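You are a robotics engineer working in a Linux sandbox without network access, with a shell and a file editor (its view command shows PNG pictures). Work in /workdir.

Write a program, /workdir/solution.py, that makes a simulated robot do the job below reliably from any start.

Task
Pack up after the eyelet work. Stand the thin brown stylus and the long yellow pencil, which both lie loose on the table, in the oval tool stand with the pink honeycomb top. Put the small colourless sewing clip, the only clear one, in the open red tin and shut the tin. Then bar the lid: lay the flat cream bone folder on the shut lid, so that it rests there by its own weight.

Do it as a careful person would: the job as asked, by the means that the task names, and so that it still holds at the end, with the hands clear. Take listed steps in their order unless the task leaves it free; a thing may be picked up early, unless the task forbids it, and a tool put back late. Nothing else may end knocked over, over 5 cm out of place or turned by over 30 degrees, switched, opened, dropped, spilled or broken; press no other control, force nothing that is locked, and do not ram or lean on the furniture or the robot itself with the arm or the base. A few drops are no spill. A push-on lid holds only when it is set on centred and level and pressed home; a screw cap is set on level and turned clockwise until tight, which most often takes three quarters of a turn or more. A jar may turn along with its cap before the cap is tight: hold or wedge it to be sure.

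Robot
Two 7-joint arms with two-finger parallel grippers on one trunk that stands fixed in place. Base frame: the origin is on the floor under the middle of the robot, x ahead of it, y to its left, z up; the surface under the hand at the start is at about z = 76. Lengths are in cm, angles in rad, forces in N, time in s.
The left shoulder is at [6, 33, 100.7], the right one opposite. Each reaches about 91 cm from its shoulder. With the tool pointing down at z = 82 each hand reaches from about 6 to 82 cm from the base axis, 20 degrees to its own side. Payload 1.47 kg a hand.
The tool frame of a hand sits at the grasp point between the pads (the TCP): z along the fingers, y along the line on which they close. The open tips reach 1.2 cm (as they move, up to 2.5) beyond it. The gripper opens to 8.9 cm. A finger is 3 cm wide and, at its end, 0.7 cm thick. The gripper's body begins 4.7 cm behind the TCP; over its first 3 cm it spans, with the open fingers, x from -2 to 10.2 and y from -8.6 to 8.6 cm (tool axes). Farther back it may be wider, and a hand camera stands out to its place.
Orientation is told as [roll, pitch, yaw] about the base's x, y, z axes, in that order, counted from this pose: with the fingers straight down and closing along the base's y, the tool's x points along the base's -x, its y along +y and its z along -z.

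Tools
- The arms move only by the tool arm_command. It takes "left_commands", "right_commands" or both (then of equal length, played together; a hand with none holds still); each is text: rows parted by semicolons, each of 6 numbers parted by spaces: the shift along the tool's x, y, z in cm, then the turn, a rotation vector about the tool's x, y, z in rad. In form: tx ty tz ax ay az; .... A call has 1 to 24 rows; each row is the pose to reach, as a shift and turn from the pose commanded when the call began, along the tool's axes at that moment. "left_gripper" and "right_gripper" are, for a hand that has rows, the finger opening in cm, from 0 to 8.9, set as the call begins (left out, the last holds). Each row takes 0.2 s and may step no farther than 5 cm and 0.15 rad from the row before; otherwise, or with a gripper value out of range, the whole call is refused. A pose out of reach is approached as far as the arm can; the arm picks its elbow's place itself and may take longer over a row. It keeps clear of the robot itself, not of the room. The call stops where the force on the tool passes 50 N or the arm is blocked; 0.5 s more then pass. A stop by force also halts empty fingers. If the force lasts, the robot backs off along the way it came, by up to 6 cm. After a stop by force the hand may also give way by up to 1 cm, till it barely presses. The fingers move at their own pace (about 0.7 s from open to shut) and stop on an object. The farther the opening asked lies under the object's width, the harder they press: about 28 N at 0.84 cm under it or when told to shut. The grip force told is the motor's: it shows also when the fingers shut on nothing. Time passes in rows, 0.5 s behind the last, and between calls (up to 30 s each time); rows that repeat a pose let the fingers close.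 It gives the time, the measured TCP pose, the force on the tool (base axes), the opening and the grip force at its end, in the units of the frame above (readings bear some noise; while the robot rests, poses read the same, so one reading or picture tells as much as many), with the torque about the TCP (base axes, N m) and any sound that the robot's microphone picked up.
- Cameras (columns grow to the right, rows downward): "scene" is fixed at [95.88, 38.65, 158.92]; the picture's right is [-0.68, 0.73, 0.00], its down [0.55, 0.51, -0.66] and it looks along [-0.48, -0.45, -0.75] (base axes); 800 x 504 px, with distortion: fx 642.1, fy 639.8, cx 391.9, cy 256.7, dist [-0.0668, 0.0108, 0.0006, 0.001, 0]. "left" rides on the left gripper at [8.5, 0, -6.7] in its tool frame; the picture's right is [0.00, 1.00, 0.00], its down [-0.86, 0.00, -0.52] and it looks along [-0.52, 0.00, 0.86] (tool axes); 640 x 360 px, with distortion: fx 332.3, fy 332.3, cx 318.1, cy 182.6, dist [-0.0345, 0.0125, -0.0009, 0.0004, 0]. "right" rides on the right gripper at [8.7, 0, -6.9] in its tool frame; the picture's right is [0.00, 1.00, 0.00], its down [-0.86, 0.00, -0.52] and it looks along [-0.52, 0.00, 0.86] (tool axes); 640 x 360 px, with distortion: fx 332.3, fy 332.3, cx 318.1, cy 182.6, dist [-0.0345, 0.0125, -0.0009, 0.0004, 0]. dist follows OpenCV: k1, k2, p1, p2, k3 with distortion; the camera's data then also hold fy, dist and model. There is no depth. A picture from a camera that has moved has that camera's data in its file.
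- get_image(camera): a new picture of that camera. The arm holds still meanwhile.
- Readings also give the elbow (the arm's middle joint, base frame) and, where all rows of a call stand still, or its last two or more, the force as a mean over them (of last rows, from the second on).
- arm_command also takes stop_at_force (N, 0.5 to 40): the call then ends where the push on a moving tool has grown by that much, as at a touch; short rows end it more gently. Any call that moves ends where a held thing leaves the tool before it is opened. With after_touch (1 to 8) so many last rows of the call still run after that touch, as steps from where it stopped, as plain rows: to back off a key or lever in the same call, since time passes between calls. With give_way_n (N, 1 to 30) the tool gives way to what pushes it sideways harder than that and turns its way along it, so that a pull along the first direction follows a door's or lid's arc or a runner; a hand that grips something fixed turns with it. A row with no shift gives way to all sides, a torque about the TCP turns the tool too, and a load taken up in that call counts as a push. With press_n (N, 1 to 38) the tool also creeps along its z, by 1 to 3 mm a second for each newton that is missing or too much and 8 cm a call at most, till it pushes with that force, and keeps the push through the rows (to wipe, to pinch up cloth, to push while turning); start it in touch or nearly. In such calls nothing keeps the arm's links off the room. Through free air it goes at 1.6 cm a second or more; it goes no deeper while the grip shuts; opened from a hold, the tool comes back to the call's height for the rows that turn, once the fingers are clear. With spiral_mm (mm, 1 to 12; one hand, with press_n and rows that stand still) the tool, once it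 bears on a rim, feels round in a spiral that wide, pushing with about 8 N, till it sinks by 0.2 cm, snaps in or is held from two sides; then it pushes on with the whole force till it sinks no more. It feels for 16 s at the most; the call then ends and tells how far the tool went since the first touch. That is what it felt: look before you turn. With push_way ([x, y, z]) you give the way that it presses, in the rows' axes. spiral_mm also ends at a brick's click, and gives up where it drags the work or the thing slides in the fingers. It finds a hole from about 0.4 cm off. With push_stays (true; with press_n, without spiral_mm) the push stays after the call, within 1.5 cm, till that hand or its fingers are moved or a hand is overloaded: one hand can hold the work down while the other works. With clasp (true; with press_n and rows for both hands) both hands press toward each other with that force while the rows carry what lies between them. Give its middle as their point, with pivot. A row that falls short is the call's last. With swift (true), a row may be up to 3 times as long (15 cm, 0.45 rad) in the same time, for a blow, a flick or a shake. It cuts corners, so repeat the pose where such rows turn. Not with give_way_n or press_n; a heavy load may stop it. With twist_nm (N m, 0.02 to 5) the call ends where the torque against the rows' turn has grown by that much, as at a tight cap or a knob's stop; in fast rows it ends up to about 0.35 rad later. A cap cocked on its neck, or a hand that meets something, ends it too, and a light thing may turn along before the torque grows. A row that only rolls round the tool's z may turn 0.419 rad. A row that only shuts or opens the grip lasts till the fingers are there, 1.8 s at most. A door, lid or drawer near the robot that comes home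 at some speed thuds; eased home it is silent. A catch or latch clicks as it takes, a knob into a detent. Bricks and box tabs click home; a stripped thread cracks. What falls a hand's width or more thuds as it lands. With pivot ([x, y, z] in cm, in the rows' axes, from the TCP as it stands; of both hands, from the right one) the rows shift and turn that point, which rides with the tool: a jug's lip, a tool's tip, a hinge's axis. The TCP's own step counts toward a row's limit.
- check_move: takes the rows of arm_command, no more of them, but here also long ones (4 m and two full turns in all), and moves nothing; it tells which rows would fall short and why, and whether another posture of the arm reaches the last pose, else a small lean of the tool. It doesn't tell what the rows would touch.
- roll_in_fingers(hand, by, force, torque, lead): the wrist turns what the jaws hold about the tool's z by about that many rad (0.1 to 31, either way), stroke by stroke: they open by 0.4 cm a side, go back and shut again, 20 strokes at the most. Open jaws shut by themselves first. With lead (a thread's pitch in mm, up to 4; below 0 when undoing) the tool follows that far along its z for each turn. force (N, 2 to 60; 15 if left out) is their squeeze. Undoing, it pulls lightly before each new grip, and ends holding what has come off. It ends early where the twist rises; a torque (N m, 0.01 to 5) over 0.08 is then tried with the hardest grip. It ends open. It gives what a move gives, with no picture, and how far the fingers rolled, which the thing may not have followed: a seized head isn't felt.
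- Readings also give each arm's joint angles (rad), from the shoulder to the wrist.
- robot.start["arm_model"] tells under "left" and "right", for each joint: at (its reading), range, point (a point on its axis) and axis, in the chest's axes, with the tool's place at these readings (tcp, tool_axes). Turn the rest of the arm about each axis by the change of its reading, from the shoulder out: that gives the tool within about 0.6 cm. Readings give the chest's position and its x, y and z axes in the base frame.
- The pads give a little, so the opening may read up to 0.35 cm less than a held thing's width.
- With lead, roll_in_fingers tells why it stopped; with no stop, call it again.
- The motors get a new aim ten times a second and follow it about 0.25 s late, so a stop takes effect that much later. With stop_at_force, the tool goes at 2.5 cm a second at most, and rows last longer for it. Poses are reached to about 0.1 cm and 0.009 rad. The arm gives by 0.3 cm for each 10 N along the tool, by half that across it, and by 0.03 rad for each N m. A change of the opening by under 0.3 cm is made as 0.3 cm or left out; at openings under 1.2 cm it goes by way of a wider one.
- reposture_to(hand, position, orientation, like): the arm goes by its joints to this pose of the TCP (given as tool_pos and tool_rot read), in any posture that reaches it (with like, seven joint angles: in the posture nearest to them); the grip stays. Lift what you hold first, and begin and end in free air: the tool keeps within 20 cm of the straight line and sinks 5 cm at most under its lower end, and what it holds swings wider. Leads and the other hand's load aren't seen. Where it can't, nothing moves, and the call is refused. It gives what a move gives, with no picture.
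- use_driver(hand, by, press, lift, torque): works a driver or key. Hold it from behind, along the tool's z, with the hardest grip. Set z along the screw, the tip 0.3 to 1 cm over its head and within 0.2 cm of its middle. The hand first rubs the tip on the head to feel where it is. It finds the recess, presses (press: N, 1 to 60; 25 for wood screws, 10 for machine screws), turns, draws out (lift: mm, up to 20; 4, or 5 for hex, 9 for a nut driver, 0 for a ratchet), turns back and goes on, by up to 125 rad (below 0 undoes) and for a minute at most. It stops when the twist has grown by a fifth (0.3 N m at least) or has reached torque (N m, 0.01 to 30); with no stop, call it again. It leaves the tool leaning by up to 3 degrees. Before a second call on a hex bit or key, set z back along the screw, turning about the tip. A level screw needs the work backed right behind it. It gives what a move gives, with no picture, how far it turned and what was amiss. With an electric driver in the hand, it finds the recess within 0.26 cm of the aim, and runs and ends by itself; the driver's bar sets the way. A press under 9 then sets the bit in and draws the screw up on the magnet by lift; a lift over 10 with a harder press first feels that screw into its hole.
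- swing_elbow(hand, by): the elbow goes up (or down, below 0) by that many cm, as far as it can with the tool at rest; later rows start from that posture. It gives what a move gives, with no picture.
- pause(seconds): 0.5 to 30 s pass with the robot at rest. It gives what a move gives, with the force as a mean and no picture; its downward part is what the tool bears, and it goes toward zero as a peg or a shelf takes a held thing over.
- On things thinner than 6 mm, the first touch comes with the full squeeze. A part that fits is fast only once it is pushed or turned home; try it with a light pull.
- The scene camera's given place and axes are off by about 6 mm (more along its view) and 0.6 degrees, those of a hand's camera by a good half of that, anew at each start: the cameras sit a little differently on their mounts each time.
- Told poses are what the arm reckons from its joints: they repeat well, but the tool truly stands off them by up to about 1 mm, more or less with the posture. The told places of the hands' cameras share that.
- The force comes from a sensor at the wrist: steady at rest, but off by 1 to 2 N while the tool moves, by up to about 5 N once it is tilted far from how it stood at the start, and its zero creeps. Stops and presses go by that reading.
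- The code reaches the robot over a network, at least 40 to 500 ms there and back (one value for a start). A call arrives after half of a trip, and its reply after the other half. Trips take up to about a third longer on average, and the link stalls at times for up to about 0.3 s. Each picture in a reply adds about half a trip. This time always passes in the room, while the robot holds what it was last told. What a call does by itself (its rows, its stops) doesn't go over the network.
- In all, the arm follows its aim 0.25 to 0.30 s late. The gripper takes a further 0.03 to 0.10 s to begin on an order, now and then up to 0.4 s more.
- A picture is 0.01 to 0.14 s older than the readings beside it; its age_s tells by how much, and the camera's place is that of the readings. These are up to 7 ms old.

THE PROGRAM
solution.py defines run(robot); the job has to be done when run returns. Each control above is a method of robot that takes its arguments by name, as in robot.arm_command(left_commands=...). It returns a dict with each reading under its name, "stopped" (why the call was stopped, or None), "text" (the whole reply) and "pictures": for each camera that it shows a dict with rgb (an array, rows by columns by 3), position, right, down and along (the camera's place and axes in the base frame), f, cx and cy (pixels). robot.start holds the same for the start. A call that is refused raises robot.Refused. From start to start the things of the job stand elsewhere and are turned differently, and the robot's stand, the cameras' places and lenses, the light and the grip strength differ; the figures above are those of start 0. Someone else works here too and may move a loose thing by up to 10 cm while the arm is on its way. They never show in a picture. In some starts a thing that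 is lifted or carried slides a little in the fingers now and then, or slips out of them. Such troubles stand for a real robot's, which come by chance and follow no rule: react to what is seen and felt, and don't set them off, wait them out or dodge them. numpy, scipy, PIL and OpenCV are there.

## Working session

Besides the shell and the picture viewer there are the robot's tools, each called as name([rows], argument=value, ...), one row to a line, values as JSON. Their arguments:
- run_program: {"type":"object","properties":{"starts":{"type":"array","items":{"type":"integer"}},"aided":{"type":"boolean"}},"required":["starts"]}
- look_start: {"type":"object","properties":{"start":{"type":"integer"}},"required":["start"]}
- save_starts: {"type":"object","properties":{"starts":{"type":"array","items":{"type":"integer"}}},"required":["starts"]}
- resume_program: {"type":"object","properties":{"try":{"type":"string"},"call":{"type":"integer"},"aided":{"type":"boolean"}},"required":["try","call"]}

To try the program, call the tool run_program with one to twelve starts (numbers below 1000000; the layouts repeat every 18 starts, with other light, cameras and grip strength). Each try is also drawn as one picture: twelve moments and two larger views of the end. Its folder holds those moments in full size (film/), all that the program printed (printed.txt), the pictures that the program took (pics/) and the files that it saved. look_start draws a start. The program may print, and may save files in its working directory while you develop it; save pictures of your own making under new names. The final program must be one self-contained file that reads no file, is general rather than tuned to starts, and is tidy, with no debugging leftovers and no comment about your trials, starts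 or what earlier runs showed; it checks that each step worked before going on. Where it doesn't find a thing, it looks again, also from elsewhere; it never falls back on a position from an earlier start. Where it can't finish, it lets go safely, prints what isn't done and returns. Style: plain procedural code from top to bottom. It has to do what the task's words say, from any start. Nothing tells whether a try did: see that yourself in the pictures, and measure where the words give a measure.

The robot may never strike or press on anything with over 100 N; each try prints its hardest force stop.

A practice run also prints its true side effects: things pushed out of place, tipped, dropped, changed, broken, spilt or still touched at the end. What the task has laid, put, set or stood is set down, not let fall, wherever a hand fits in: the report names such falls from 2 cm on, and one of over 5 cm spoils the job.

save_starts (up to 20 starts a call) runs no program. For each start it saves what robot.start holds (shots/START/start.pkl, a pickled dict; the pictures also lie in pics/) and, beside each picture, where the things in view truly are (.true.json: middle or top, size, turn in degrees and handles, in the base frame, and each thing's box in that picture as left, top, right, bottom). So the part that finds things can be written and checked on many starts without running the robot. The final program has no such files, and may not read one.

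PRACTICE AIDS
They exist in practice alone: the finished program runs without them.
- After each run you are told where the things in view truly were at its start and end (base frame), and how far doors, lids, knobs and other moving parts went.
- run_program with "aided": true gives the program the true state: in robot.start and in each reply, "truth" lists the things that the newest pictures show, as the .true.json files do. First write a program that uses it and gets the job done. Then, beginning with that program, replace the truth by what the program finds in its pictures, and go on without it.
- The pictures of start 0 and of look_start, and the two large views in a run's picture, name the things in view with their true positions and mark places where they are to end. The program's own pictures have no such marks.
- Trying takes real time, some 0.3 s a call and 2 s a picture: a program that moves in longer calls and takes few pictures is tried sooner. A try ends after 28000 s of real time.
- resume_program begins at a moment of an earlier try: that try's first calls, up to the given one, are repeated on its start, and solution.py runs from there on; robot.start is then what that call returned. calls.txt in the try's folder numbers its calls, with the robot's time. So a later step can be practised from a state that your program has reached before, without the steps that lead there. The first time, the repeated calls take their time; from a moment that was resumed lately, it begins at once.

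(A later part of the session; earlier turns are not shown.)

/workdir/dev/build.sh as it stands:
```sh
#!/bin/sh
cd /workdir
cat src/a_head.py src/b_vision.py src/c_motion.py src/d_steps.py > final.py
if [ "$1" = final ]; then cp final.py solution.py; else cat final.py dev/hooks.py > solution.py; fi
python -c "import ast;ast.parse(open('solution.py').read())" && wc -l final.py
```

View /tmp/v.png

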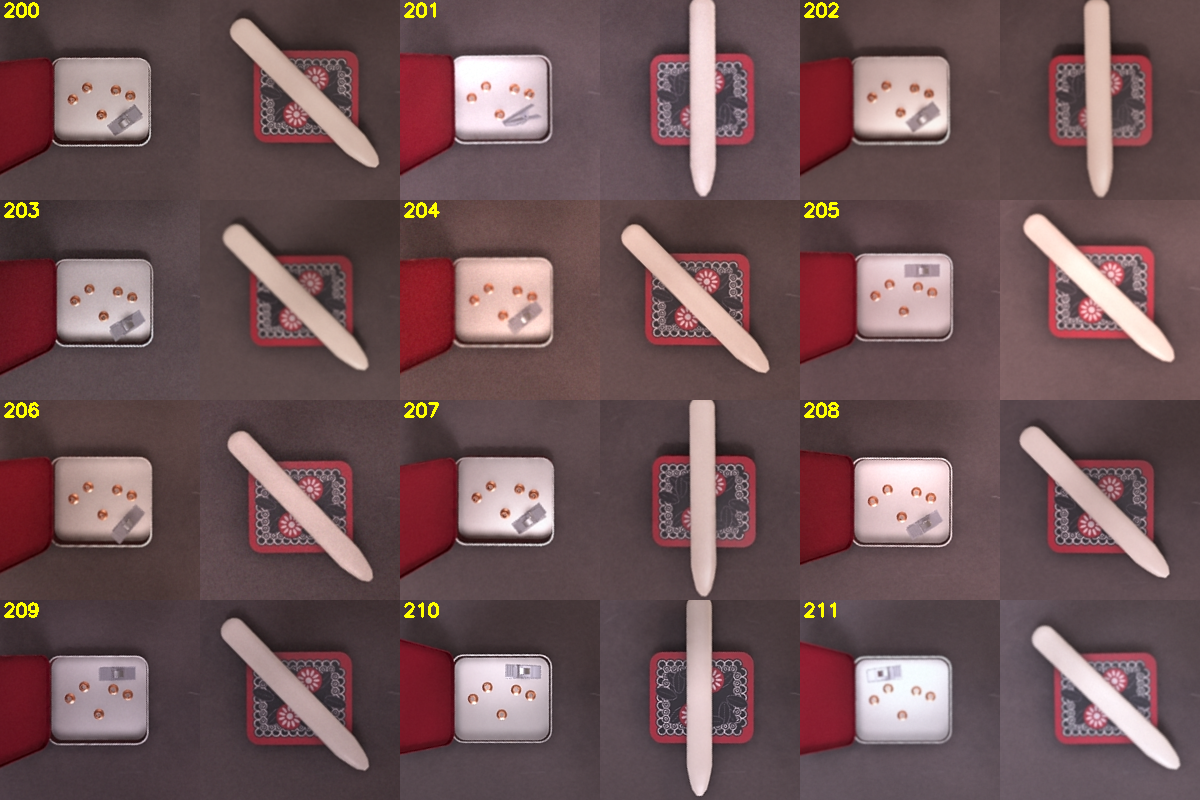

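run_program(starts=[212,213,214,215,216,217,302,411,527,643,758,869])

```text
start 212: the program ran to its end; ended at 603 s after 277 calls; force stops 0; side effects: none; picture: runs/040_start212/film.png
truly, at the start (base frame, cm): pencil middle [32.5, -31.8, 76.4], turned -90.0 degrees; tool stand middle [50.0, -18.0, 77.7], turned -90.0 degrees; embossing stylus middle [31.0, -10.9, 76.3], turned -90.0 degrees; sewing clip middle [46.0, 12.0, 76.3], turned -90.0 degrees; eyelet tin middle [45.0, 0.0, 76.5], turned -90.0 degrees; tin lid middle [45.0, 5.4, 80.4], turned to 115.0 degrees (shut 0.0, open 115.0); bone folder middle [68.6, -26.1, 76.5], turned -174.0 degrees; clip jaw middle [46.0, 11.8, 76.6], turned to -0.0 degrees (shut 0.0, open 32.0); eyelet middle [45.0, 2.2, 76.3], turned -53.0 degrees; eyelet middle [43.8, 0.0, 76.3], turned -53.0 degrees; eyelet middle [45.9, 1.1, 76.3], turned -53.0 degrees; eyelet middle [45.7, -1.1, 76.3], turned -53.0 degrees; eyelet middle [45.3, -2.2, 76.3], turned -53.0 degrees; pear card middle [67.5, -31.8, 77.6], turned 23.0 degrees; offcut card middle [67.9, -37.1, 76.0], turned 19.0 degrees; plain gift tag middle [58.3, 26.5, 76.0], turned 121.0 degrees
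truly, at the end (base frame, cm): pencil middle [50.1, -20.9, 83.9], turned 139.0 degrees; tool stand middle [49.9, -18.1, 77.7], turned -89.0 degrees; embossing stylus middle [49.1, -15.4, 82.9], turned -165.0 degrees; eyelet tin middle [45.0, -0.1, 76.5], turned -90.0 degrees; tin lid middle [45.0, -0.1, 77.2], turned to 1.0 degrees (shut 0.0, open 115.0); bone folder middle [44.8, -0.1, 77.6], turned -135.0 degrees; plain gift tag middle [58.3, 26.5, 76.0], turned 121.0 degrees; plain gift tag middle [61.0, 36.2, 76.0], turned 38.0 degrees; tag end middle [60.6, 27.9, 76.0], turned to 0.0 degrees (shut 0.0, open 80.0); tag end middle [62.6, 34.1, 76.0], turned to 0.0 degrees (shut 0.0, open 80.0); pear card middle [67.5, -31.7, 77.7], turned 22.0 degrees; rubber stamp middle [60.0, -66.0, 79.2], turned -80.0 degrees; garden photo middle [70.5, 28.5, 76.0], turned -109.0 degrees; ruler middle [71.6, -42.1, 76.1], turned -33.0 degrees
truly, parts that move: tin lid turns from 0 (shut) to 115 (open) degrees: 115 at the start, 0.1 to 115 on the way, 1 at the end; clip jaw turns from 0 (shut) to 32 (open) degrees: -0 at the start, -0 to 2 on the way, -0 at the end; tag end turns from 0 (shut) to 80 (open) degrees: 0 at the start, 0 to 0 on the way, 0 at the end; tag end turns from 0 (shut) to 80 (open) degrees: 0 at the start, 0 to 0 on the way, 0 at the end; clip jaw turns from 0 (shut) to 32 (open) degrees: 2 at the start, 2 to 2 on the way, 2 at the end; booklet cover turns from 0 (shut) to 178 (open) degrees: -0 at the start, -0 to -0 on the way, -0 at the end; clip jaw turns from 0 (shut) to 32 (open) degrees: 2.1 at the start, 2.1 to 2.1 on the way, 2.1 at the end; tag end turns from 0 (shut) to 80 (open) degrees: -0 at the start, -0 to -0 on the way, -0 at the end
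Done: stand the stylus in the stand
Done: stand the pencil in the stand
Done: put the clip in the tin
Done: shut the tin
Trouble: the fingers have lost the folder
Trouble: the fingers have lost the folder
Trouble: the fingers didn't get the folder squarely
Trouble: the fingers didn't get the folder squarely
Trouble: the fingers didn't get the folder squarely
Trouble: the fingers didn't get the folder squarely
Done: lay the folder on the lid

start 213: the program ran to its end; ended at 407 s after 191 calls; force stops 0; side effects: none; picture: runs/040_start213/film.png
truly, at the start (base frame, cm): pencil middle [42.5, -31.8, 76.4], turned -90.0 degrees; tool stand middle [60.0, -18.0, 77.7], turned -90.0 degrees; embossing stylus middle [41.0, -10.9, 76.3], turned -90.0 degrees; sewing clip middle [56.0, 12.0, 76.3], turned -90.0 degrees; eyelet tin middle [55.0, 0.0, 76.5], turned -90.0 degrees; tin lid middle [55.0, 5.4, 80.4], turned to 115.0 degrees (shut 0.0, open 115.0); bone folder middle [78.6, -26.1, 76.5], turned -174.0 degrees; pear card middle [77.5, -31.8, 77.6], turned 23.0 degrees; eyelet middle [53.8, 0.0, 76.3], turned -53.0 degrees; eyelet middle [55.3, -2.2, 76.3], turned -53.0 degrees; offcut card middle [77.9, -37.1, 76.0], turned 19.0 degrees; clip jaw middle [56.0, 11.8, 76.6], turned to -0.0 degrees (shut 0.0, open 32.0); eyelet middle [55.9, 1.1, 76.3], turned -53.0 degrees; eyelet middle [55.7, -1.1, 76.3], turned -53.0 degrees; ruler middle [81.6, -42.1, 76.2], turned -33.0 degrees; punch pliers middle [86.3, -34.7, 77.5], turned 22.0 degrees
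truly, at the end (base frame, cm): pencil middle [60.1, -20.8, 83.9], turned 159.0 degrees; tool stand middle [60.0, -18.0, 77.7], turned -90.0 degrees; embossing stylus middle [60.2, -15.2, 82.8], turned 176.0 degrees; eyelet tin middle [54.7, -0.5, 76.5], turned -90.0 degrees; tin lid middle [54.7, -0.4, 77.2], turned to 1.1 degrees (shut 0.0, open 115.0); bone folder middle [54.6, -0.3, 77.6], turned -179.0 degrees
truly, parts that move: tin lid turns from 0 (shut) to 115 (open) degrees: 115 at the start, -0 to 115 on the way, 1.1 at the end; clip jaw turns from 0 (shut) to 32 (open) degrees: -0 at the start, -0 to 2 on the way, -0 at the end; tag end turns from 0 (shut) to 80 (open) degrees: 0 at the start, 0 to 0 on the way, 0 at the end; tag end turns from 0 (shut) to 80 (open) degrees: 0 at the start, 0 to 0 on the way, 0 at the end; tag end turns from 0 (shut) to 80 (open) degrees: 0 at the start, 0 to 0 on the way, 0 at the end; clip jaw turns from 0 (shut) to 32 (open) degrees: -0 at the start, -0 to -0 on the way, -0 at the end; clip jaw turns from 0 (shut) to 32 (open) degrees: 2 at the start, 2 to 2 on the way, 2 at the end; booklet cover turns from 0 (shut) to 178 (open) degrees: -0 at the start, -0 to -0 on the way, -0 at the end
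Done: stand the stylus in the stand
Done: stand the pencil in the stand
Done: put the clip in the tin
Done: shut the tin
Trouble: the fingers have lost the folder
Trouble: the fingers have lost the folder
Done: lay the folder on the lid

start 214: the program ran to its end; ended at 354 s after 174 calls; force stops 0; side effects: none; picture: runs/040_start214/film.png
truly, at the start (base frame, cm): pencil middle [37.5, -21.7, 76.4], turned -90.0 degrees; tool stand middle [55.0, -8.0, 77.7], turned -90.0 degrees; embossing stylus middle [36.0, -0.9, 76.3], turned -90.0 degrees; sewing clip middle [51.0, 22.0, 76.3], turned -90.0 degrees; eyelet tin middle [50.0, 10.0, 76.5], turned -90.0 degrees; tin lid middle [50.0, 15.4, 80.4], turned to 115.0 degrees (shut 0.0, open 115.0); bone folder middle [73.6, -16.1, 76.5], turned -174.0 degrees; eyelet middle [48.8, 10.0, 76.3], turned -53.0 degrees; eyelet middle [50.0, 12.2, 76.3], turned -53.0 degrees; eyelet middle [50.9, 11.1, 76.3], turned -53.0 degrees; clip jaw middle [51.0, 21.8, 76.6], turned to -0.0 degrees (shut 0.0, open 32.0); eyelet middle [50.7, 8.9, 76.3], turned -53.0 degrees; eyelet middle [50.3, 7.8, 76.3], turned -53.0 degrees
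truly, at the end (base frame, cm): pencil middle [55.4, -10.8, 83.8], turned 166.0 degrees; tool stand middle [55.0, -8.0, 77.7], turned -90.0 degrees; embossing stylus middle [54.2, -5.4, 82.9], turned -172.0 degrees; eyelet tin middle [49.9, 9.8, 76.5], turned -90.0 degrees; tin lid middle [49.9, 9.8, 77.2], turned to 1.0 degrees (shut 0.0, open 115.0); bone folder middle [50.0, 9.9, 77.6], turned -135.0 degrees; rubber stamp middle [65.0, -56.0, 79.2], turned -80.0 degrees
truly, parts that move: tin lid turns from 0 (shut) to 115 (open) degrees: 115 at the start, 0.1 to 115 on the way, 1 at the end; clip jaw turns from 0 (shut) to 32 (open) degrees: -0 at the start, -0 to 2 on the way, -0 at the end; clip jaw turns from 0 (shut) to 32 (open) degrees: -0 at the start, -0 to -0 on the way, -0 at the end; clip jaw turns from 0 (shut) to 32 (open) degrees: 2 at the start, 2 to 2 on the way, 2 at the end; tag end turns from 0 (shut) to 80 (open) degrees: 0 at the start, 0 to 0 on the way, -0 at the end; tag end turns from 0 (shut) to 80 (open) degrees: 0 at the start, 0 to 0 on the way, 0 at the end; tag end turns from 0 (shut) to 80 (open) degrees: 0 at the start, 0 to 0 on the way, 0 at the end; booklet cover turns from 0 (shut) to 178 (open) degrees: -0 at the start, -0 to -0 on the way, -0 at the end
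Done: stand the stylus in the stand
Done: stand the pencil in the stand
Done: put the clip in the tin
Done: shut the tin
Trouble: the fingers have lost the folder
Done: lay the folder on the lid

start 215: the program ran to its end; ended at 338 s after 167 calls; force stops 0; side effects: none; picture: runs/040_start215/film.png
truly, at the start (base frame, cm): pencil middle [32.5, -31.8, 76.4], turned -90.0 degrees; tool stand middle [50.0, -18.0, 77.7], turned -90.0 degrees; embossing stylus middle [31.0, -10.9, 76.3], turned -90.0 degrees; sewing clip middle [46.0, 12.0, 76.3], turned -90.0 degrees; eyelet tin middle [45.0, 0.0, 76.5], turned -90.0 degrees; tin lid middle [45.0, 5.4, 80.4], turned to 115.0 degrees (shut 0.0, open 115.0); bone folder middle [68.6, -26.1, 76.5], turned -174.0 degrees; clip jaw middle [46.0, 11.8, 76.6], turned to -0.0 degrees (shut 0.0, open 32.0); eyelet middle [45.0, 2.2, 76.3], turned -53.0 degrees; eyelet middle [45.9, 1.1, 76.3], turned -53.0 degrees; eyelet middle [43.8, 0.0, 76.3], turned -53.0 degrees; eyelet middle [45.7, -1.1, 76.3], turned -53.0 degrees; eyelet middle [45.3, -2.2, 76.3], turned -53.0 degrees; plain gift tag middle [58.3, 26.5, 76.0], turned 121.0 degrees; tag end middle [60.6, 27.9, 76.0], turned to 0.0 degrees (shut 0.0, open 80.0); clip jaw middle [66.9, -4.8, 76.8], turned to 2.0 degrees (shut 0.0, open 32.0)
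truly, at the end (base frame, cm): pencil middle [50.1, -20.7, 83.9], turned 139.0 degrees; tool stand middle [50.0, -18.0, 77.7], turned -90.0 degrees; embossing stylus middle [49.3, -15.4, 82.9], turned -168.0 degrees; eyelet tin middle [45.0, -0.1, 76.5], turned -90.0 degrees; tin lid middle [45.0, -0.1, 77.2], turned to 1.0 degrees (shut 0.0, open 115.0); bone folder middle [45.3, 0.0, 77.6], turned 179.0 degrees; plain gift tag middle [58.3, 26.5, 76.0], turned 121.0 degrees; plain gift tag middle [61.0, 36.2, 76.0], turned 38.0 degrees; tag end middle [60.6, 27.9, 76.0], turned to 0.0 degrees (shut 0.0, open 80.0); tag end middle [62.6, 34.1, 76.0], turned to 0.0 degrees (shut 0.0, open 80.0); album page middle [62.5, 46.5, 76.0], turned -73.0 degrees; pear card middle [67.5, -31.8, 77.6], turned 23.0 degrees; offcut card middle [67.9, -37.1, 76.0], turned 19.0 degrees; rubber stamp middle [60.0, -66.0, 79.2], turned -80.0 degrees; garden photo middle [70.5, 28.5, 76.0], turned -109.0 degrees; ruler middle [71.6, -42.1, 76.2], turned -33.0 degrees
truly, parts that move: tin lid turns from 0 (shut) to 115 (open) degrees: 115 at the start, 0.2 to 115 on the way, 1 at the end; clip jaw turns from 0 (shut) to 32 (open) degrees: -0 at the start, -0 to -0 on the way, -0 at the end; tag end turns from 0 (shut) to 80 (open) degrees: 0 at the start, 0 to 0 on the way, -0 at the end; clip jaw turns from 0 (shut) to 32 (open) degrees: 2 at the start, 2 to 2 on the way, 2 at the end; clip jaw turns from 0 (shut) to 32 (open) degrees: -0 at the start, -0 to 2 on the way, -0 at the end; tag end turns from 0 (shut) to 80 (open) degrees: 0 at the start, 0 to 0 on the way, 0 at the end; tag end turns from 0 (shut) to 80 (open) degrees: 0 at the start, 0 to 0 on the way, 0 at the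 end; booklet cover turns from 0 (shut) to 178 (open) degrees: -0 at the start, -0 to -0 on the way, -0 at the end
Done: stand the stylus in the stand
Done: stand the pencil in the stand
Done: put the clip in the tin
Done: shut the tin
Done: lay the folder on the lid

start 216: the program ran to its end; ended at 333 s after 156 calls; force stops 0; side effects: none; picture: runs/040_start216/film.png
truly, at the start (base frame, cm): pencil middle [42.5, -21.8, 76.4], turned -90.0 degrees; tool stand middle [60.0, -8.0, 77.7], turned -90.0 degrees; embossing stylus middle [41.0, -0.9, 76.3], turned -90.0 degrees; sewing clip middle [56.0, 22.0, 76.3], turned -90.0 degrees; eyelet tin middle [55.0, 10.0, 76.5], turned -90.0 degrees; tin lid middle [55.0, 15.4, 80.4], turned to 115.0 degrees (shut 0.0, open 115.0); bone folder middle [78.6, -16.1, 76.5], turned -174.0 degrees; clip jaw middle [56.0, 21.8, 76.6], turned to -0.0 degrees (shut 0.0, open 32.0); eyelet middle [55.0, 12.2, 76.3], turned -53.0 degrees; eyelet middle [53.8, 10.0, 76.3], turned -53.0 degrees; eyelet middle [55.9, 11.1, 76.3], turned -53.0 degrees; eyelet middle [55.7, 8.9, 76.3], turned -53.0 degrees; eyelet middle [55.3, 7.8, 76.3], turned -53.0 degrees; plain gift tag middle [68.3, 36.5, 76.0], turned 121.0 degrees; pear card middle [77.5, -21.8, 77.6], turned 23.0 degrees; tag end middle [70.6, 37.9, 76.0], turned to 0.0 degrees (shut 0.0, open 80.0)
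truly, at the end (base frame, cm): pencil middle [60.6, -10.2, 83.6], turned 164.0 degrees; tool stand middle [60.0, -8.0, 77.7], turned -90.0 degrees; embossing stylus middle [59.3, -5.4, 82.9], turned -172.0 degrees; eyelet tin middle [55.0, 9.9, 76.5], turned -90.0 degrees; tin lid middle [55.0, 9.9, 77.2], turned to 1.0 degrees (shut 0.0, open 115.0); bone folder middle [55.3, 10.0, 77.6], turned -180.0 degrees; rubber stamp middle [70.0, -56.0, 79.2], turned -80.0 degrees
truly, parts that move: tin lid turns from 0 (shut) to 115 (open) degrees: 115 at the start, 0.2 to 115 on the way, 1 at the end; clip jaw turns from 0 (shut) to 32 (open) degrees: -0 at the start, -0 to 2 on the way, -0 at the end; tag end turns from 0 (shut) to 80 (open) degrees: 0 at the start, 0 to 0 on the way, -0 at the end; clip jaw turns from 0 (shut) to 32 (open) degrees: -0 at the start, -0 to -0 on the way, -0 at the end; clip jaw turns from 0 (shut) to 32 (open) degrees: 2 at the start, 2 to 2 on the way, 2 at the end; booklet cover turns from 0 (shut) to 178 (open) degrees: -0 at the start, -0 to -0 on the way, -0 at the end; tag end turns from 0 (shut) to 80 (open) degrees: 0 at the start, 0 to 0 on the way, 0 at the end; tag end turns from 0 (shut) to 80 (open) degrees: 0 at the start, 0 to 0 on the way, 0 at the end
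Done: stand the stylus in the stand
Done: stand the pencil in the stand
Done: put the clip in the tin
Done: shut the tin
Done: lay the folder on the lid

start 217: the program ran to its end; ended at 363 s after 155 calls; force stops 0; side effects: none; picture: runs/040_start217/film.png
truly, at the start (base frame, cm): pencil middle [32.5, -16.8, 76.4], turned -90.0 degrees; tool stand middle [50.0, -3.0, 77.7], turned -90.0 degrees; embossing stylus middle [31.0, 4.1, 76.3], turned -90.0 degrees; sewing clip middle [46.0, 27.0, 76.3], turned -90.0 degrees; eyelet tin middle [45.0, 15.0, 76.5], turned -90.0 degrees; tin lid middle [45.0, 20.4, 80.4], turned to 115.0 degrees (shut 0.0, open 115.0); bone folder middle [68.6, -11.1, 76.5], turned -174.0 degrees; eyelet middle [43.8, 15.0, 76.3], turned -53.0 degrees; eyelet middle [45.0, 17.2, 76.3], turned -53.0 degrees; eyelet middle [45.9, 16.1, 76.3], turned -53.0 degrees; eyelet middle [45.7, 13.9, 76.3], turned -53.0 degrees; eyelet middle [45.3, 12.8, 76.3], turned -53.0 degrees; clip jaw middle [46.0, 26.8, 76.6], turned to -0.0 degrees (shut 0.0, open 32.0); pear card middle [67.5, -16.8, 77.6], turned 23.0 degrees; glue bottle middle [70.1, 6.4, 78.2], turned 146.0 degrees
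truly, at the end (base frame, cm): pencil middle [50.2, -5.9, 83.9], turned 177.0 degrees; tool stand middle [50.0, -3.0, 77.7], turned -90.0 degrees; embossing stylus middle [49.3, -0.4, 82.9], turned -155.0 degrees; eyelet tin middle [45.0, 14.9, 76.5], turned -90.0 degrees; tin lid middle [45.0, 14.9, 77.2], turned to 0.8 degrees (shut 0.0, open 115.0); bone folder middle [45.1, 14.9, 77.6], turned 180.0 degrees; rubber stamp middle [60.0, -51.0, 79.2], turned -80.0 degrees; title card middle [60.0, -63.0, 76.0], turned -94.0 degrees; offcut card middle [67.9, -22.1, 76.0], turned 19.0 degrees; eraser middle [71.0, -47.0, 76.6], turned -20.0 degrees; pear card middle [67.5, -16.8, 77.6], turned 23.0 degrees
truly, parts that move: tin lid turns from 0 (shut) to 115 (open) degrees: 115 at the start, 0.4 to 115 on the way, 0.8 at the end; clip jaw turns from 0 (shut) to 32 (open) degrees: -0 at the start, -0 to 2 on the way, -0 at the end; clip jaw turns from 0 (shut) to 32 (open) degrees: -0 at the start, -0 to -0 on the way, -0 at the end; clip jaw turns from 0 (shut) to 32 (open) degrees: 2 at the start, 2 to 2 on the way, 2 at the end; tag end turns from 0 (shut) to 80 (open) degrees: 0 at the start, 0 to 0 on the way, 0 at the end; booklet cover turns from 0 (shut) to 178 (open) degrees: -0 at the start, -0 to -0 on the way, -0 at the end; clip jaw turns from 0 (shut) to 32 (open) degrees: -0 at the start, -0 to -0 on the way, -0 at the end; clip jaw turns from 0 (shut) to 32 (open) degrees: -0 at the start, -0 to -0 on the way, -0 at the end
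Done: stand the stylus in the stand
Done: stand the pencil in the stand
Done: put the clip in the tin
Done: shut the tin
Done: lay the folder on the lid

start 302: the program ran to its end; ended at 323 s after 161 calls; force stops 0; side effects: none; picture: runs/040_start302/film.png
truly, at the start (base frame, cm): pencil middle [32.5, -31.8, 76.4], turned -90.0 degrees; tool stand middle [50.0, -18.0, 77.7], turned -90.0 degrees; embossing stylus middle [31.0, -10.9, 76.3], turned -90.0 degrees; sewing clip middle [46.0, 12.0, 76.3], turned -90.0 degrees; eyelet tin middle [45.0, 0.0, 76.5], turned -90.0 degrees; tin lid middle [45.0, 5.4, 80.4], turned to 115.0 degrees (shut 0.0, open 115.0); bone folder middle [68.6, -26.1, 76.5], turned -174.0 degrees; clip jaw middle [46.0, 11.8, 76.6], turned to -0.0 degrees (shut 0.0, open 32.0); eyelet middle [45.0, 2.2, 76.3], turned -53.0 degrees; eyelet middle [45.9, 1.1, 76.3], turned -53.0 degrees; eyelet middle [43.8, 0.0, 76.3], turned -53.0 degrees; eyelet middle [45.7, -1.1, 76.3], turned -53.0 degrees; eyelet middle [45.3, -2.2, 76.3], turned -53.0 degrees; plain gift tag middle [58.3, 26.5, 76.0], turned 121.0 degrees; clip jaw middle [66.9, -4.8, 76.8], turned to 2.0 degrees (shut 0.0, open 32.0); sewing clip middle [66.7, -4.8, 76.5], turned 4.0 degrees
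truly, at the end (base frame, cm): pencil middle [50.1, -20.8, 83.9], turned 142.0 degrees; tool stand middle [50.0, -18.0, 77.7], turned -90.0 degrees; embossing stylus middle [49.3, -15.3, 82.9], turned -167.0 degrees; sewing clip middle [43.7, -1.9, 76.7], turned -135.0 degrees; eyelet tin middle [45.0, -0.1, 76.5], turned -90.0 degrees; tin lid middle [45.0, -0.1, 77.2], turned to 1.0 degrees (shut 0.0, open 115.0); bone folder middle [45.0, -0.1, 77.6], turned -135.0 degrees; plain gift tag middle [58.3, 26.5, 76.0], turned 121.0 degrees; plain gift tag middle [61.0, 36.2, 76.0], turned 38.0 degrees; tag end middle [60.6, 27.9, 76.0], turned to 0.0 degrees (shut 0.0, open 80.0); tag end middle [62.6, 34.1, 76.0], turned to 0.0 degrees (shut 0.0, open 80.0); album page middle [62.5, 46.5, 76.0], turned -73.0 degrees; pear card middle [67.5, -31.8, 77.7], turned 23.0 degrees; offcut card middle [67.9, -37.1, 76.0], turned 19.0 degrees; clip jaw middle [43.6, -2.0, 77.0], turned to -0.0 degrees (shut 0.0, open 32.0); ruler middle [71.6, -42.1, 76.2], turned -33.0 degrees
truly, parts that move: tin lid turns from 0 (shut) to 115 (open) degrees: 115 at the start, 0 to 115 on the way, 1 at the end; clip jaw turns from 0 (shut) to 32 (open) degrees: -0 at the start, -0 to -0 on the way, -0 at the end; clip jaw turns from 0 (shut) to 32 (open) degrees: 2 at the start, 2 to 2 on the way, 2 at the end; clip jaw turns from 0 (shut) to 32 (open) degrees: -0 at the start, -0 to 2 on the way, -0 at the end; tag end turns from 0 (shut) to 80 (open) degrees: 0 at the start, 0 to 0 on the way, 0 at the end; tag end turns from 0 (shut) to 80 (open) degrees: 0 at the start, 0 to 0 on the way, 0 at the end; booklet cover turns from 0 (shut) to 178 (open) degrees: -0 at the start, -0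 to -0 on the way, -0 at the end; clip jaw turns from 0 (shut) to 32 (open) degrees: 2.1 at the start, 2.1 to 2.1 on the way, 2.1 at the end
Done: stand the stylus in the stand
Done: stand the pencil in the stand
Done: put the clip in the tin
Done: shut the tin
Done: lay the folder on the lid

start 411: the program ran to its end; ended at 379 s after 159 calls; force stops 0; side effects: none; picture: runs/040_start411/film.png
truly, at the start (base frame, cm): pencil middle [42.5, -31.8, 76.4], turned -90.0 degrees; tool stand middle [60.0, -18.0, 77.7], turned -90.0 degrees; embossing stylus middle [41.0, -10.9, 76.3], turned -90.0 degrees; sewing clip middle [56.0, 12.0, 76.3], turned -90.0 degrees; eyelet tin middle [55.0, 0.0, 76.5], turned -90.0 degrees; tin lid middle [55.0, 5.4, 80.4], turned to 115.0 degrees (shut 0.0, open 115.0); bone folder middle [78.6, -26.1, 76.5], turned -174.0 degrees; pear card middle [77.5, -31.8, 77.6], turned 23.0 degrees; clip jaw middle [56.0, 11.8, 76.6], turned to -0.0 degrees (shut 0.0, open 32.0); offcut card middle [77.9, -37.1, 76.0], turned 19.0 degrees; eyelet middle [55.0, 2.2, 76.3], turned -53.0 degrees; eyelet middle [53.8, 0.0, 76.3], turned -53.0 degrees; eyelet middle [55.9, 1.1, 76.3], turned -53.0 degrees; glue bottle middle [80.1, -8.6, 78.2], turned 146.0 degrees; punch pliers middle [86.3, -34.7, 77.5], turned 22.0 degrees; eyelet middle [55.7, -1.1, 76.3], turned -53.0 degrees
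truly, at the end (base frame, cm): pencil middle [60.1, -20.9, 83.9], turned 159.0 degrees; tool stand middle [60.0, -18.0, 77.7], turned -90.0 degrees; embossing stylus middle [60.2, -15.3, 82.9], turned 175.0 degrees; sewing clip middle [57.3, -1.8, 76.7], turned -91.0 degrees; eyelet tin middle [55.0, -0.1, 76.5], turned -90.0 degrees; tin lid middle [55.0, -0.1, 77.2], turned to 1.0 degrees (shut 0.0, open 115.0); bone folder middle [55.2, -0.1, 77.6], turned 180.0 degrees; plain gift tag middle [68.3, 26.5, 76.0], turned 121.0 degrees; plain gift tag middle [71.0, 36.2, 76.0], turned 38.0 degrees; tag end middle [70.6, 27.9, 76.0], turned to 0.0 degrees (shut 0.0, open 80.0); tag end middle [72.6, 34.1, 76.0], turned to 0.0 degrees (shut 0.0, open 80.0)
truly, parts that move: tin lid turns from 0 (shut) to 115 (open) degrees: 115 at the start, 0.1 to 115 on the way, 1 at the end; clip jaw turns from 0 (shut) to 32 (open) degrees: -0 at the start, -0 to 2 on the way, 2 at the end; tag end turns from 0 (shut) to 80 (open) degrees: 0 at the start, 0 to 0 on the way, 0 at the end; tag end turns from 0 (shut) to 80 (open) degrees: 0 at the start, 0 to 0 on the way, 0 at the end; tag end turns from 0 (shut) to 80 (open) degrees: 0 at the start, 0 to 0 on the way, 0 at the end; clip jaw turns from 0 (shut) to 32 (open) degrees: -0 at the start, -0 to -0 on the way, -0 at the end; clip jaw turns from 0 (shut) to 32 (open) degrees: 2 at the start, 2 to 2 on the way, 2 at the end; booklet cover turns from 0 (shut) to 178 (open) degrees: -0 at the start, -0 to -0 on the way, -0 at the end
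Done: stand the stylus in the stand
Done: stand the pencil in the stand
Done: put the clip in the tin
Done: shut the tin
Done: lay the folder on the lid

start 527: the program ran to its end; ended at 357 s after 157 calls; force stops 0; side effects: none; picture: runs/040_start527/film.png
truly, at the start (base frame, cm): pencil middle [42.5, -11.8, 76.4], turned -90.0 degrees; tool stand middle [60.0, 2.0, 77.7], turned -90.0 degrees; embossing stylus middle [41.0, 9.1, 76.3], turned -90.0 degrees; sewing clip middle [56.0, 32.0, 76.3], turned -90.0 degrees; eyelet tin middle [55.0, 20.0, 76.5], turned -90.0 degrees; tin lid middle [55.0, 25.4, 80.4], turned to 115.0 degrees (shut 0.0, open 115.0); bone folder middle [78.6, -6.1, 76.5], turned -174.0 degrees; clip jaw middle [56.0, 31.8, 76.6], turned to -0.0 degrees (shut 0.0, open 32.0); eyelet middle [55.0, 22.2, 76.3], turned -53.0 degrees; eyelet middle [55.9, 21.1, 76.3], turned -53.0 degrees; eyelet middle [53.8, 20.0, 76.3], turned -53.0 degrees; plain gift tag middle [68.3, 46.5, 76.0], turned 121.0 degrees; eyelet middle [55.7, 18.9, 76.3], turned -53.0 degrees; eyelet middle [55.3, 17.8, 76.3], turned -53.0 degrees; tag end middle [70.6, 47.9, 76.0], turned to 0.0 degrees (shut 0.0, open 80.0); plain gift tag middle [71.0, 56.2, 76.0], turned 38.0 degrees
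truly, at the end (base frame, cm): pencil middle [60.1, -0.6, 83.9], turned 175.0 degrees; tool stand middle [60.0, 2.0, 77.7], turned -90.0 degrees; embossing stylus middle [59.3, 4.6, 82.9], turned -162.0 degrees; eyelet tin middle [55.0, 19.9, 76.5], turned -90.0 degrees; tin lid middle [55.0, 19.9, 77.2], turned to 1.0 degrees (shut 0.0, open 115.0); bone folder middle [55.4, 19.9, 77.6], turned 180.0 degrees; plain gift tag middle [68.3, 46.5, 76.0], turned 121.0 degrees; rubber stamp middle [70.0, -46.0, 79.2], turned -80.0 degrees; tag end middle [70.6, 47.9, 76.0], turned to 0.0 degrees (shut 0.0, open 80.0)
truly, parts that move: tin lid turns from 0 (shut) to 115 (open) degrees: 115 at the start, 0.2 to 115 on the way, 1 at the end; clip jaw turns from 0 (shut) to 32 (open) degrees: -0 at the start, -0 to 2 on the way, -0 at the end; tag end turns from 0 (shut) to 80 (open) degrees: 0 at the start, 0 to 0 on the way, 0 at the end; clip jaw turns from 0 (shut) to 32 (open) degrees: -0 at the start, -0 to -0 on the way, -0 at the end; clip jaw turns from 0 (shut) to 32 (open) degrees: 2 at the start, 2 to 2 on the way, 2 at the end; booklet cover turns from 0 (shut) to 178 (open) degrees: -0 at the start, -0 to -0 on the way, -0 at the end; pliers handle turns from 0 (shut) to 8 (open) degrees: -0 at the start, -0 to -0 on the way, -0 at the end; clip jaw turns from 0 (shut) to 32 (open) degrees: -0 at the start, -0 to -0 on the way, -0 at the end
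Done: stand the stylus in the stand
Done: stand the pencil in the stand
Done: put the clip in the tin
Done: shut the tin
Done: lay the folder on the lid

start 643: the program ran to its end; ended at 333 s after 156 calls; force stops 0; side effects: none; picture: runs/040_start643/film.png
truly, at the start (base frame, cm): pencil middle [47.5, -31.7, 76.4], turned -90.0 degrees; tool stand middle [65.0, -18.0, 77.7], turned -90.0 degrees; embossing stylus middle [46.0, -10.9, 76.3], turned -90.0 degrees; sewing clip middle [61.0, 12.0, 76.3], turned -90.0 degrees; eyelet tin middle [60.0, 0.0, 76.5], turned -90.0 degrees; tin lid middle [60.0, 5.4, 80.4], turned to 115.0 degrees (shut 0.0, open 115.0); bone folder middle [83.6, -26.1, 76.5], turned -174.0 degrees; clip jaw middle [61.0, 11.8, 76.6], turned to -0.0 degrees (shut 0.0, open 32.0); eyelet middle [60.0, 2.2, 76.3], turned -53.0 degrees; eyelet middle [58.8, 0.0, 76.3], turned -53.0 degrees; eyelet middle [60.9, 1.1, 76.3], turned -53.0 degrees; eyelet middle [60.7, -1.1, 76.3], turned -53.0 degrees; eyelet middle [60.3, -2.2, 76.3], turned -53.0 degrees; pear card middle [82.5, -31.8, 77.6], turned 23.0 degrees; offcut card middle [82.9, -37.1, 76.0], turned 19.0 degrees; plain gift tag middle [73.2, 26.5, 76.0], turned 121.0 degrees
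truly, at the end (base frame, cm): pencil middle [65.1, -20.8, 83.9], turned 159.0 degrees; tool stand middle [65.0, -18.0, 77.7], turned -90.0 degrees; embossing stylus middle [65.2, -15.3, 82.9], turned 179.0 degrees; sewing clip middle [62.0, -1.8, 76.7], turned -90.0 degrees; eyelet tin middle [59.9, -0.2, 76.5], turned -90.0 degrees; tin lid middle [59.9, -0.2, 77.2], turned to 1.0 degrees (shut 0.0, open 115.0); bone folder middle [60.0, 0.0, 77.6], turned -180.0 degrees
truly, parts that move: tin lid turns from 0 (shut) to 115 (open) degrees: 115 at the start, -0 to 115 on the way, 1 at the end; clip jaw turns from 0 (shut) to 32 (open) degrees: -0 at the start, -0 to 2 on the way, -0 at the end; tag end turns from 0 (shut) to 80 (open) degrees: 0 at the start, 0 to 0 on the way, 0 at the end; clip jaw turns from 0 (shut) to 32 (open) degrees: -0 at the start, -0 to -0 on the way, -0 at the end; clip jaw turns from 0 (shut) to 32 (open) degrees: 2 at the start, 2 to 2 on the way, 2 at the end; booklet cover turns from 0 (shut) to 178 (open) degrees: -0 at the start, -0 to -0 on the way, -0 at the end; pliers handle turns from 0 (shut) to 8 (open) degrees: -0 at the start, -0 to -0 on the way, -0 at the end; tag end turns from 0 (shut) to 80 (open) degrees: 0 at the start, 0 to 0 on the way, 0 at the end
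Done: stand the stylus in the stand
Done: stand the pencil in the stand
Done: put the clip in the tin
Done: shut the tin
Done: lay the folder on the lid

start 758: the program ran to its end; ended at 375 s after 162 calls; force stops 0; side effects: none; picture: runs/040_start758/film.png
truly, at the start (base frame, cm): pencil middle [37.5, -16.8, 76.4], turned -90.0 degrees; tool stand middle [55.0, -3.0, 77.7], turned -90.0 degrees; embossing stylus middle [36.0, 4.1, 76.3], turned -90.0 degrees; sewing clip middle [51.0, 27.0, 76.3], turned -90.0 degrees; eyelet tin middle [50.0, 15.0, 76.5], turned -90.0 degrees; tin lid middle [50.0, 20.4, 80.4], turned to 115.0 degrees (shut 0.0, open 115.0); bone folder middle [73.6, -11.1, 76.5], turned -174.0 degrees; clip jaw middle [51.0, 26.8, 76.6], turned to -0.0 degrees (shut 0.0, open 32.0); eyelet middle [50.0, 17.2, 76.3], turned -53.0 degrees; eyelet middle [50.9, 16.1, 76.3], turned -53.0 degrees; eyelet middle [48.8, 15.0, 76.3], turned -53.0 degrees; eyelet middle [50.7, 13.9, 76.3], turned -53.0 degrees; eyelet middle [50.3, 12.8, 76.3], turned -53.0 degrees; plain gift tag middle [63.3, 41.5, 76.0], turned 121.0 degrees; tag end middle [65.6, 42.9, 76.0], turned to 0.0 degrees (shut 0.0, open 80.0); pear card middle [72.5, -16.8, 77.6], turned 23.0 degrees
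truly, at the end (base frame, cm): pencil middle [55.2, -5.8, 83.9], turned 172.0 degrees; tool stand middle [55.0, -3.0, 77.7], turned -90.0 degrees; embossing stylus middle [54.3, -0.3, 82.9], turned -166.0 degrees; eyelet tin middle [50.0, 14.9, 76.5], turned -90.0 degrees; tin lid middle [50.0, 14.9, 77.2], turned to 0.8 degrees (shut 0.0, open 115.0); bone folder middle [50.3, 15.1, 77.6], turned -136.0 degrees; rubber stamp middle [65.0, -51.0, 79.2], turned -80.0 degrees
truly, parts that move: tin lid turns from 0 (shut) to 115 (open) degrees: 115 at the start, 0.5 to 115 on the way, 0.8 at the end; clip jaw turns from 0 (shut) to 32 (open) degrees: -0 at the start, -0 to 2 on the way, -0 at the end; tag end turns from 0 (shut) to 80 (open) degrees: 0 at the start, 0 to 0 on the way, -0 at the end; tag end turns from 0 (shut) to 80 (open) degrees: 0 at the start, 0 to 0 on the way, 0 at the end; tag end turns from 0 (shut) to 80 (open) degrees: 0 at the start, 0 to 0 on the way, 0 at the end; clip jaw turns from 0 (shut) to 32 (open) degrees: -0 at the start, -0 to -0 on the way, -0 at the end; clip jaw turns from 0 (shut) to 32 (open) degrees: 2 at the start, 2 to 2 on the way, 2 at the end; booklet cover turns from 0 (shut) to 178 (open) degrees: -0 at the start, -0 to -0 on the way, -0 at the end
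Done: stand the stylus in the stand
Done: stand the pencil in the stand
Done: put the clip in the tin
Done: shut the tin
Done: lay the folder on the lid

start 869: the program ran to its end; ended at 336 s after 158 calls; force stops 0; side effects: none; picture: runs/040_start869/film.png
truly, at the start (base frame, cm): pencil middle [42.5, -11.8, 76.4], turned -90.0 degrees; tool stand middle [60.0, 2.0, 77.7], turned -90.0 degrees; embossing stylus middle [41.0, 9.1, 76.3], turned -90.0 degrees; sewing clip middle [56.0, 32.0, 76.3], turned -90.0 degrees; eyelet tin middle [55.0, 20.0, 76.5], turned -90.0 degrees; tin lid middle [55.0, 25.4, 80.4], turned to 115.0 degrees (shut 0.0, open 115.0); bone folder middle [78.6, -6.1, 76.5], turned -174.0 degrees; clip jaw middle [56.0, 31.8, 76.6], turned to -0.0 degrees (shut 0.0, open 32.0); eyelet middle [55.0, 22.2, 76.3], turned -53.0 degrees; eyelet middle [55.9, 21.1, 76.3], turned -53.0 degrees; eyelet middle [53.8, 20.0, 76.3], turned -53.0 degrees; eyelet middle [55.7, 18.9, 76.3], turned -53.0 degrees; plain gift tag middle [68.3, 46.5, 76.0], turned 121.0 degrees; eyelet middle [55.3, 17.8, 76.3], turned -53.0 degrees; tag end middle [70.6, 47.9, 76.0], turned to 0.0 degrees (shut 0.0, open 80.0); tag end middle [72.6, 54.1, 76.0], turned to 0.0 degrees (shut 0.0, open 80.0)
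truly, at the end (base frame, cm): pencil middle [60.0, -0.8, 83.9], turned 175.0 degrees; tool stand middle [60.0, 2.0, 77.7], turned -90.0 degrees; embossing stylus middle [59.2, 4.6, 82.9], turned -179.0 degrees; eyelet tin middle [54.9, 19.9, 76.5], turned -90.0 degrees; tin lid middle [54.9, 19.9, 77.2], turned to 1.0 degrees (shut 0.0, open 115.0); bone folder middle [54.8, 20.0, 77.6], turned -135.0 degrees; rubber stamp middle [70.0, -46.0, 79.2], turned -80.0 degrees
truly, parts that move: tin lid turns from 0 (shut) to 115 (open) degrees: 115 at the start, 0.1 to 115 on the way, 1 at the end; clip jaw turns from 0 (shut) to 32 (open) degrees: -0 at the start, -0 to 2 on the way, -0 at the end; tag end turns from 0 (shut) to 80 (open) degrees: 0 at the start, 0 to 0 on the way, 0 at the end; tag end turns from 0 (shut) to 80 (open) degrees: 0 at the start, 0 to 0 on the way, 0 at the end; clip jaw turns from 0 (shut) to 32 (open) degrees: -0 at the start, -0 to -0 on the way, -0 at the end; clip jaw turns from 0 (shut) to 32 (open) degrees: 2 at the start, 2 to 2 on the way, 2 at the end; tag end turns from 0 (shut) to 80 (open) degrees: 0 at the start, 0 to 0 on the way, -0 at the end; pliers handle turns from 0 (shut) to 8 (open) degrees: -0 at the start, -0 to -0 on the way, -0 at the end
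Done: stand the stylus in the stand
Done: stand the pencil in the stand
Done: put the clip in the tin
Done: shut the tin
Done: lay the folder on the lid
```

```bash
cd /workdir; python dev/sheet.py 040; cp /tmp/v.png /tmp/sheet40.png; ls runs/040_start212/pics/*.png | tail -22 | xargs -n1 basename | tr '\n' ' '; python - <<'E'
import cv2,numpy as np,glob
fs=sorted(glob.glob('/workdir/runs/040_start212/pics/*t.png'))[-16:]
ims=[]
for f in fs:
    im=cv2.resize(cv2.imread(f),(400,225),interpolation=cv2.INTER_AREA); cv2.putText(im,f.split('/')[-1],(3,16),0,0.5,(0,255,255),2); ims.append(im)
cv2.imwrite('/tmp/v2.png',np.vstack([np.hstack(ims[i:i+4]) for i in range(0,16,4)]))
E
```

```text
127_right.png 131_right.png 144_left.png 154_left.png 159_right.png 171_left.png 176_right.png 180_right.png 192_right.png 197_right.png 208_right.png 212_right.png 230_right.png 234_right.png 253_left.png 257_right.png 274_right.png 279_right.png 296_left.png 300_right.png 310_right.png 318_right.png 
```

View /tmp/sheet40.png

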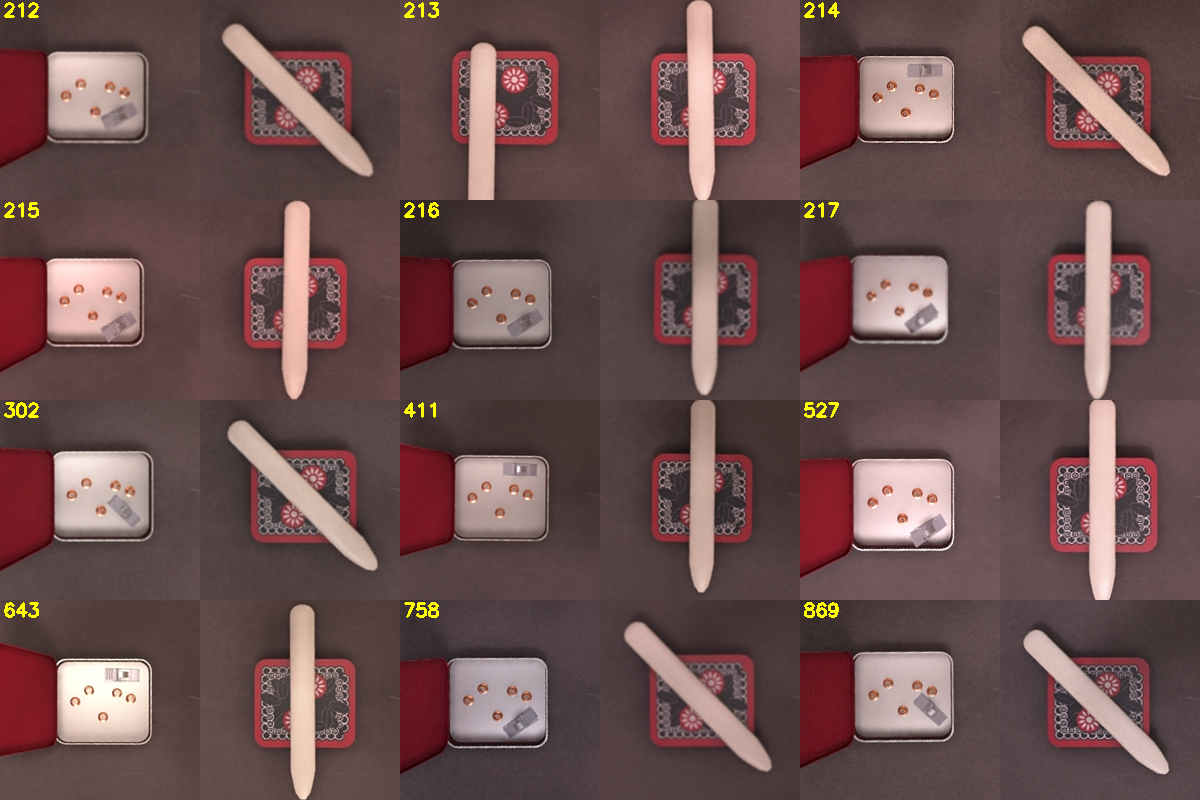

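View /tmp/v2.png

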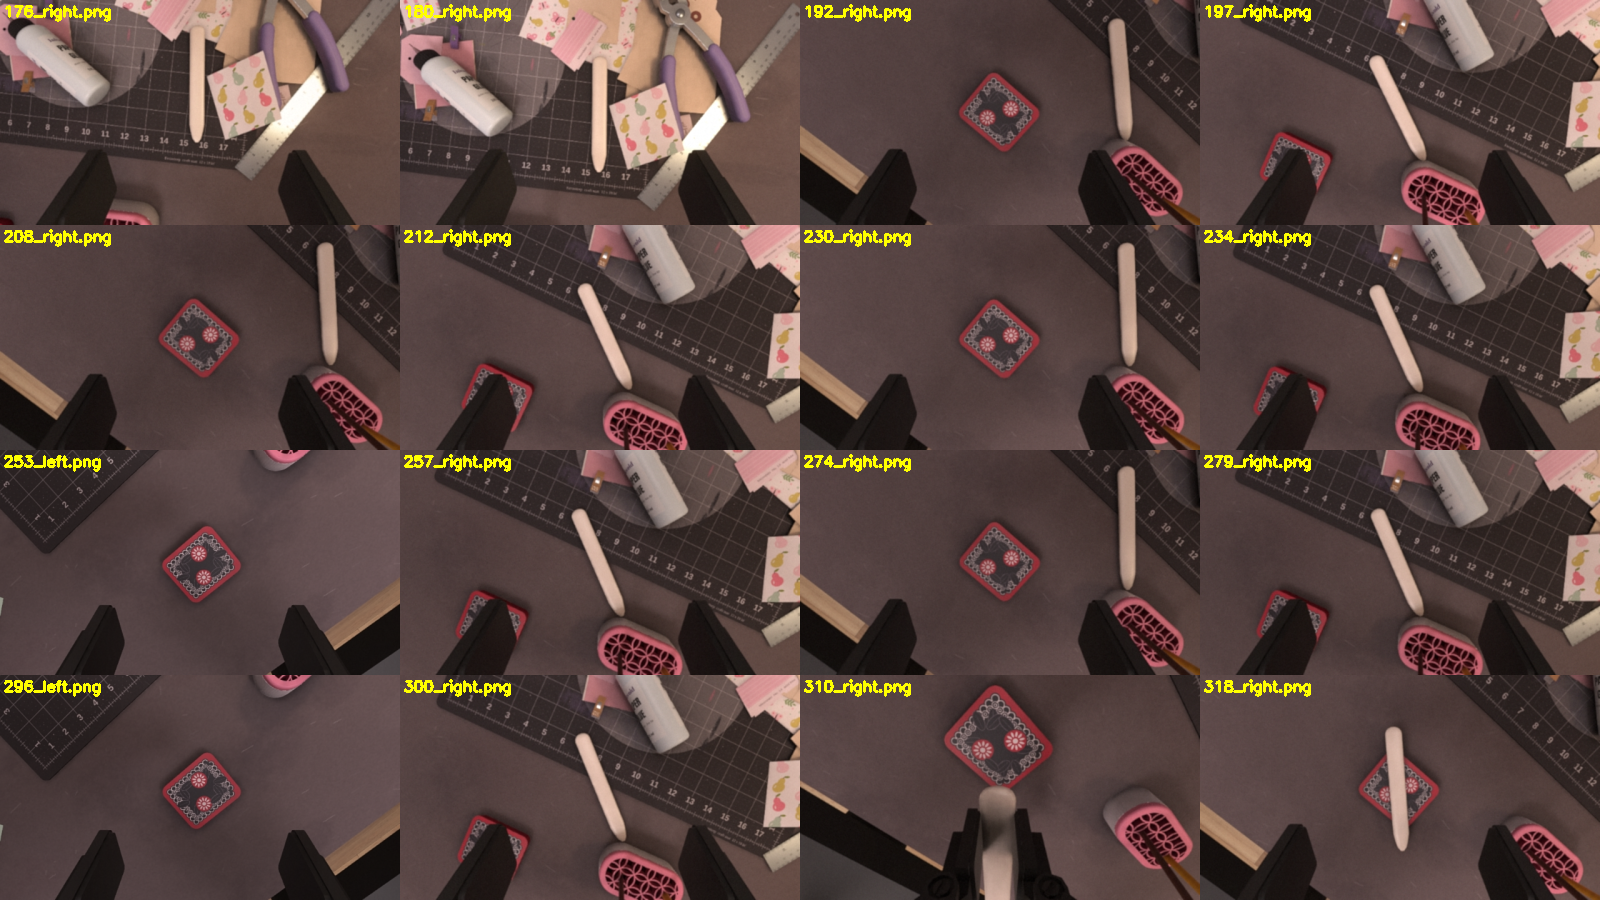

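```bash
cd /workdir; cp final.py dev/final_v1_24of24.py; cp -r src src_v1; dev/build.sh; ls runs/040_start213/pics/*t.png | xargs -n1 basename | tr '\n' ' '; python - <<'E'
import cv2,numpy as np,glob
fs=sorted(glob.glob('/workdir/runs/040_start213/pics/*t.png'))[-12:]
ims=[]
for f in fs:
    im=cv2.resize(cv2.imread(f),(400,225),interpolation=cv2.INTER_AREA); cv2.putText(im,f.split('/')[-1],(3,16),0,0.5,(0,255,255),2); ims.append(im)
cv2.imwrite('/tmp/v2.png',np.vstack([np.hstack(ims[i:i+4]) for i in range(0,12,4)]))
E
```

```text
1220 final.py
000_left.png 000_right.png 007_left.png 011_right.png 013_right.png 016_right.png 018_right.png 034_right.png 049_right.png 053_right.png 063_right.png 067_right.png 072_right.png 077_right.png 093_right.png 106_right.png 111_right.png 119_right.png 123_right.png 126_right.png 131_right.png 142_right.png 151_right.png 156_right.png 168_right.png 172_right.png 184_right.png 189_right.png 193_right.png 206_right.png 210_right.png 220_left.png 227_left.png 
```

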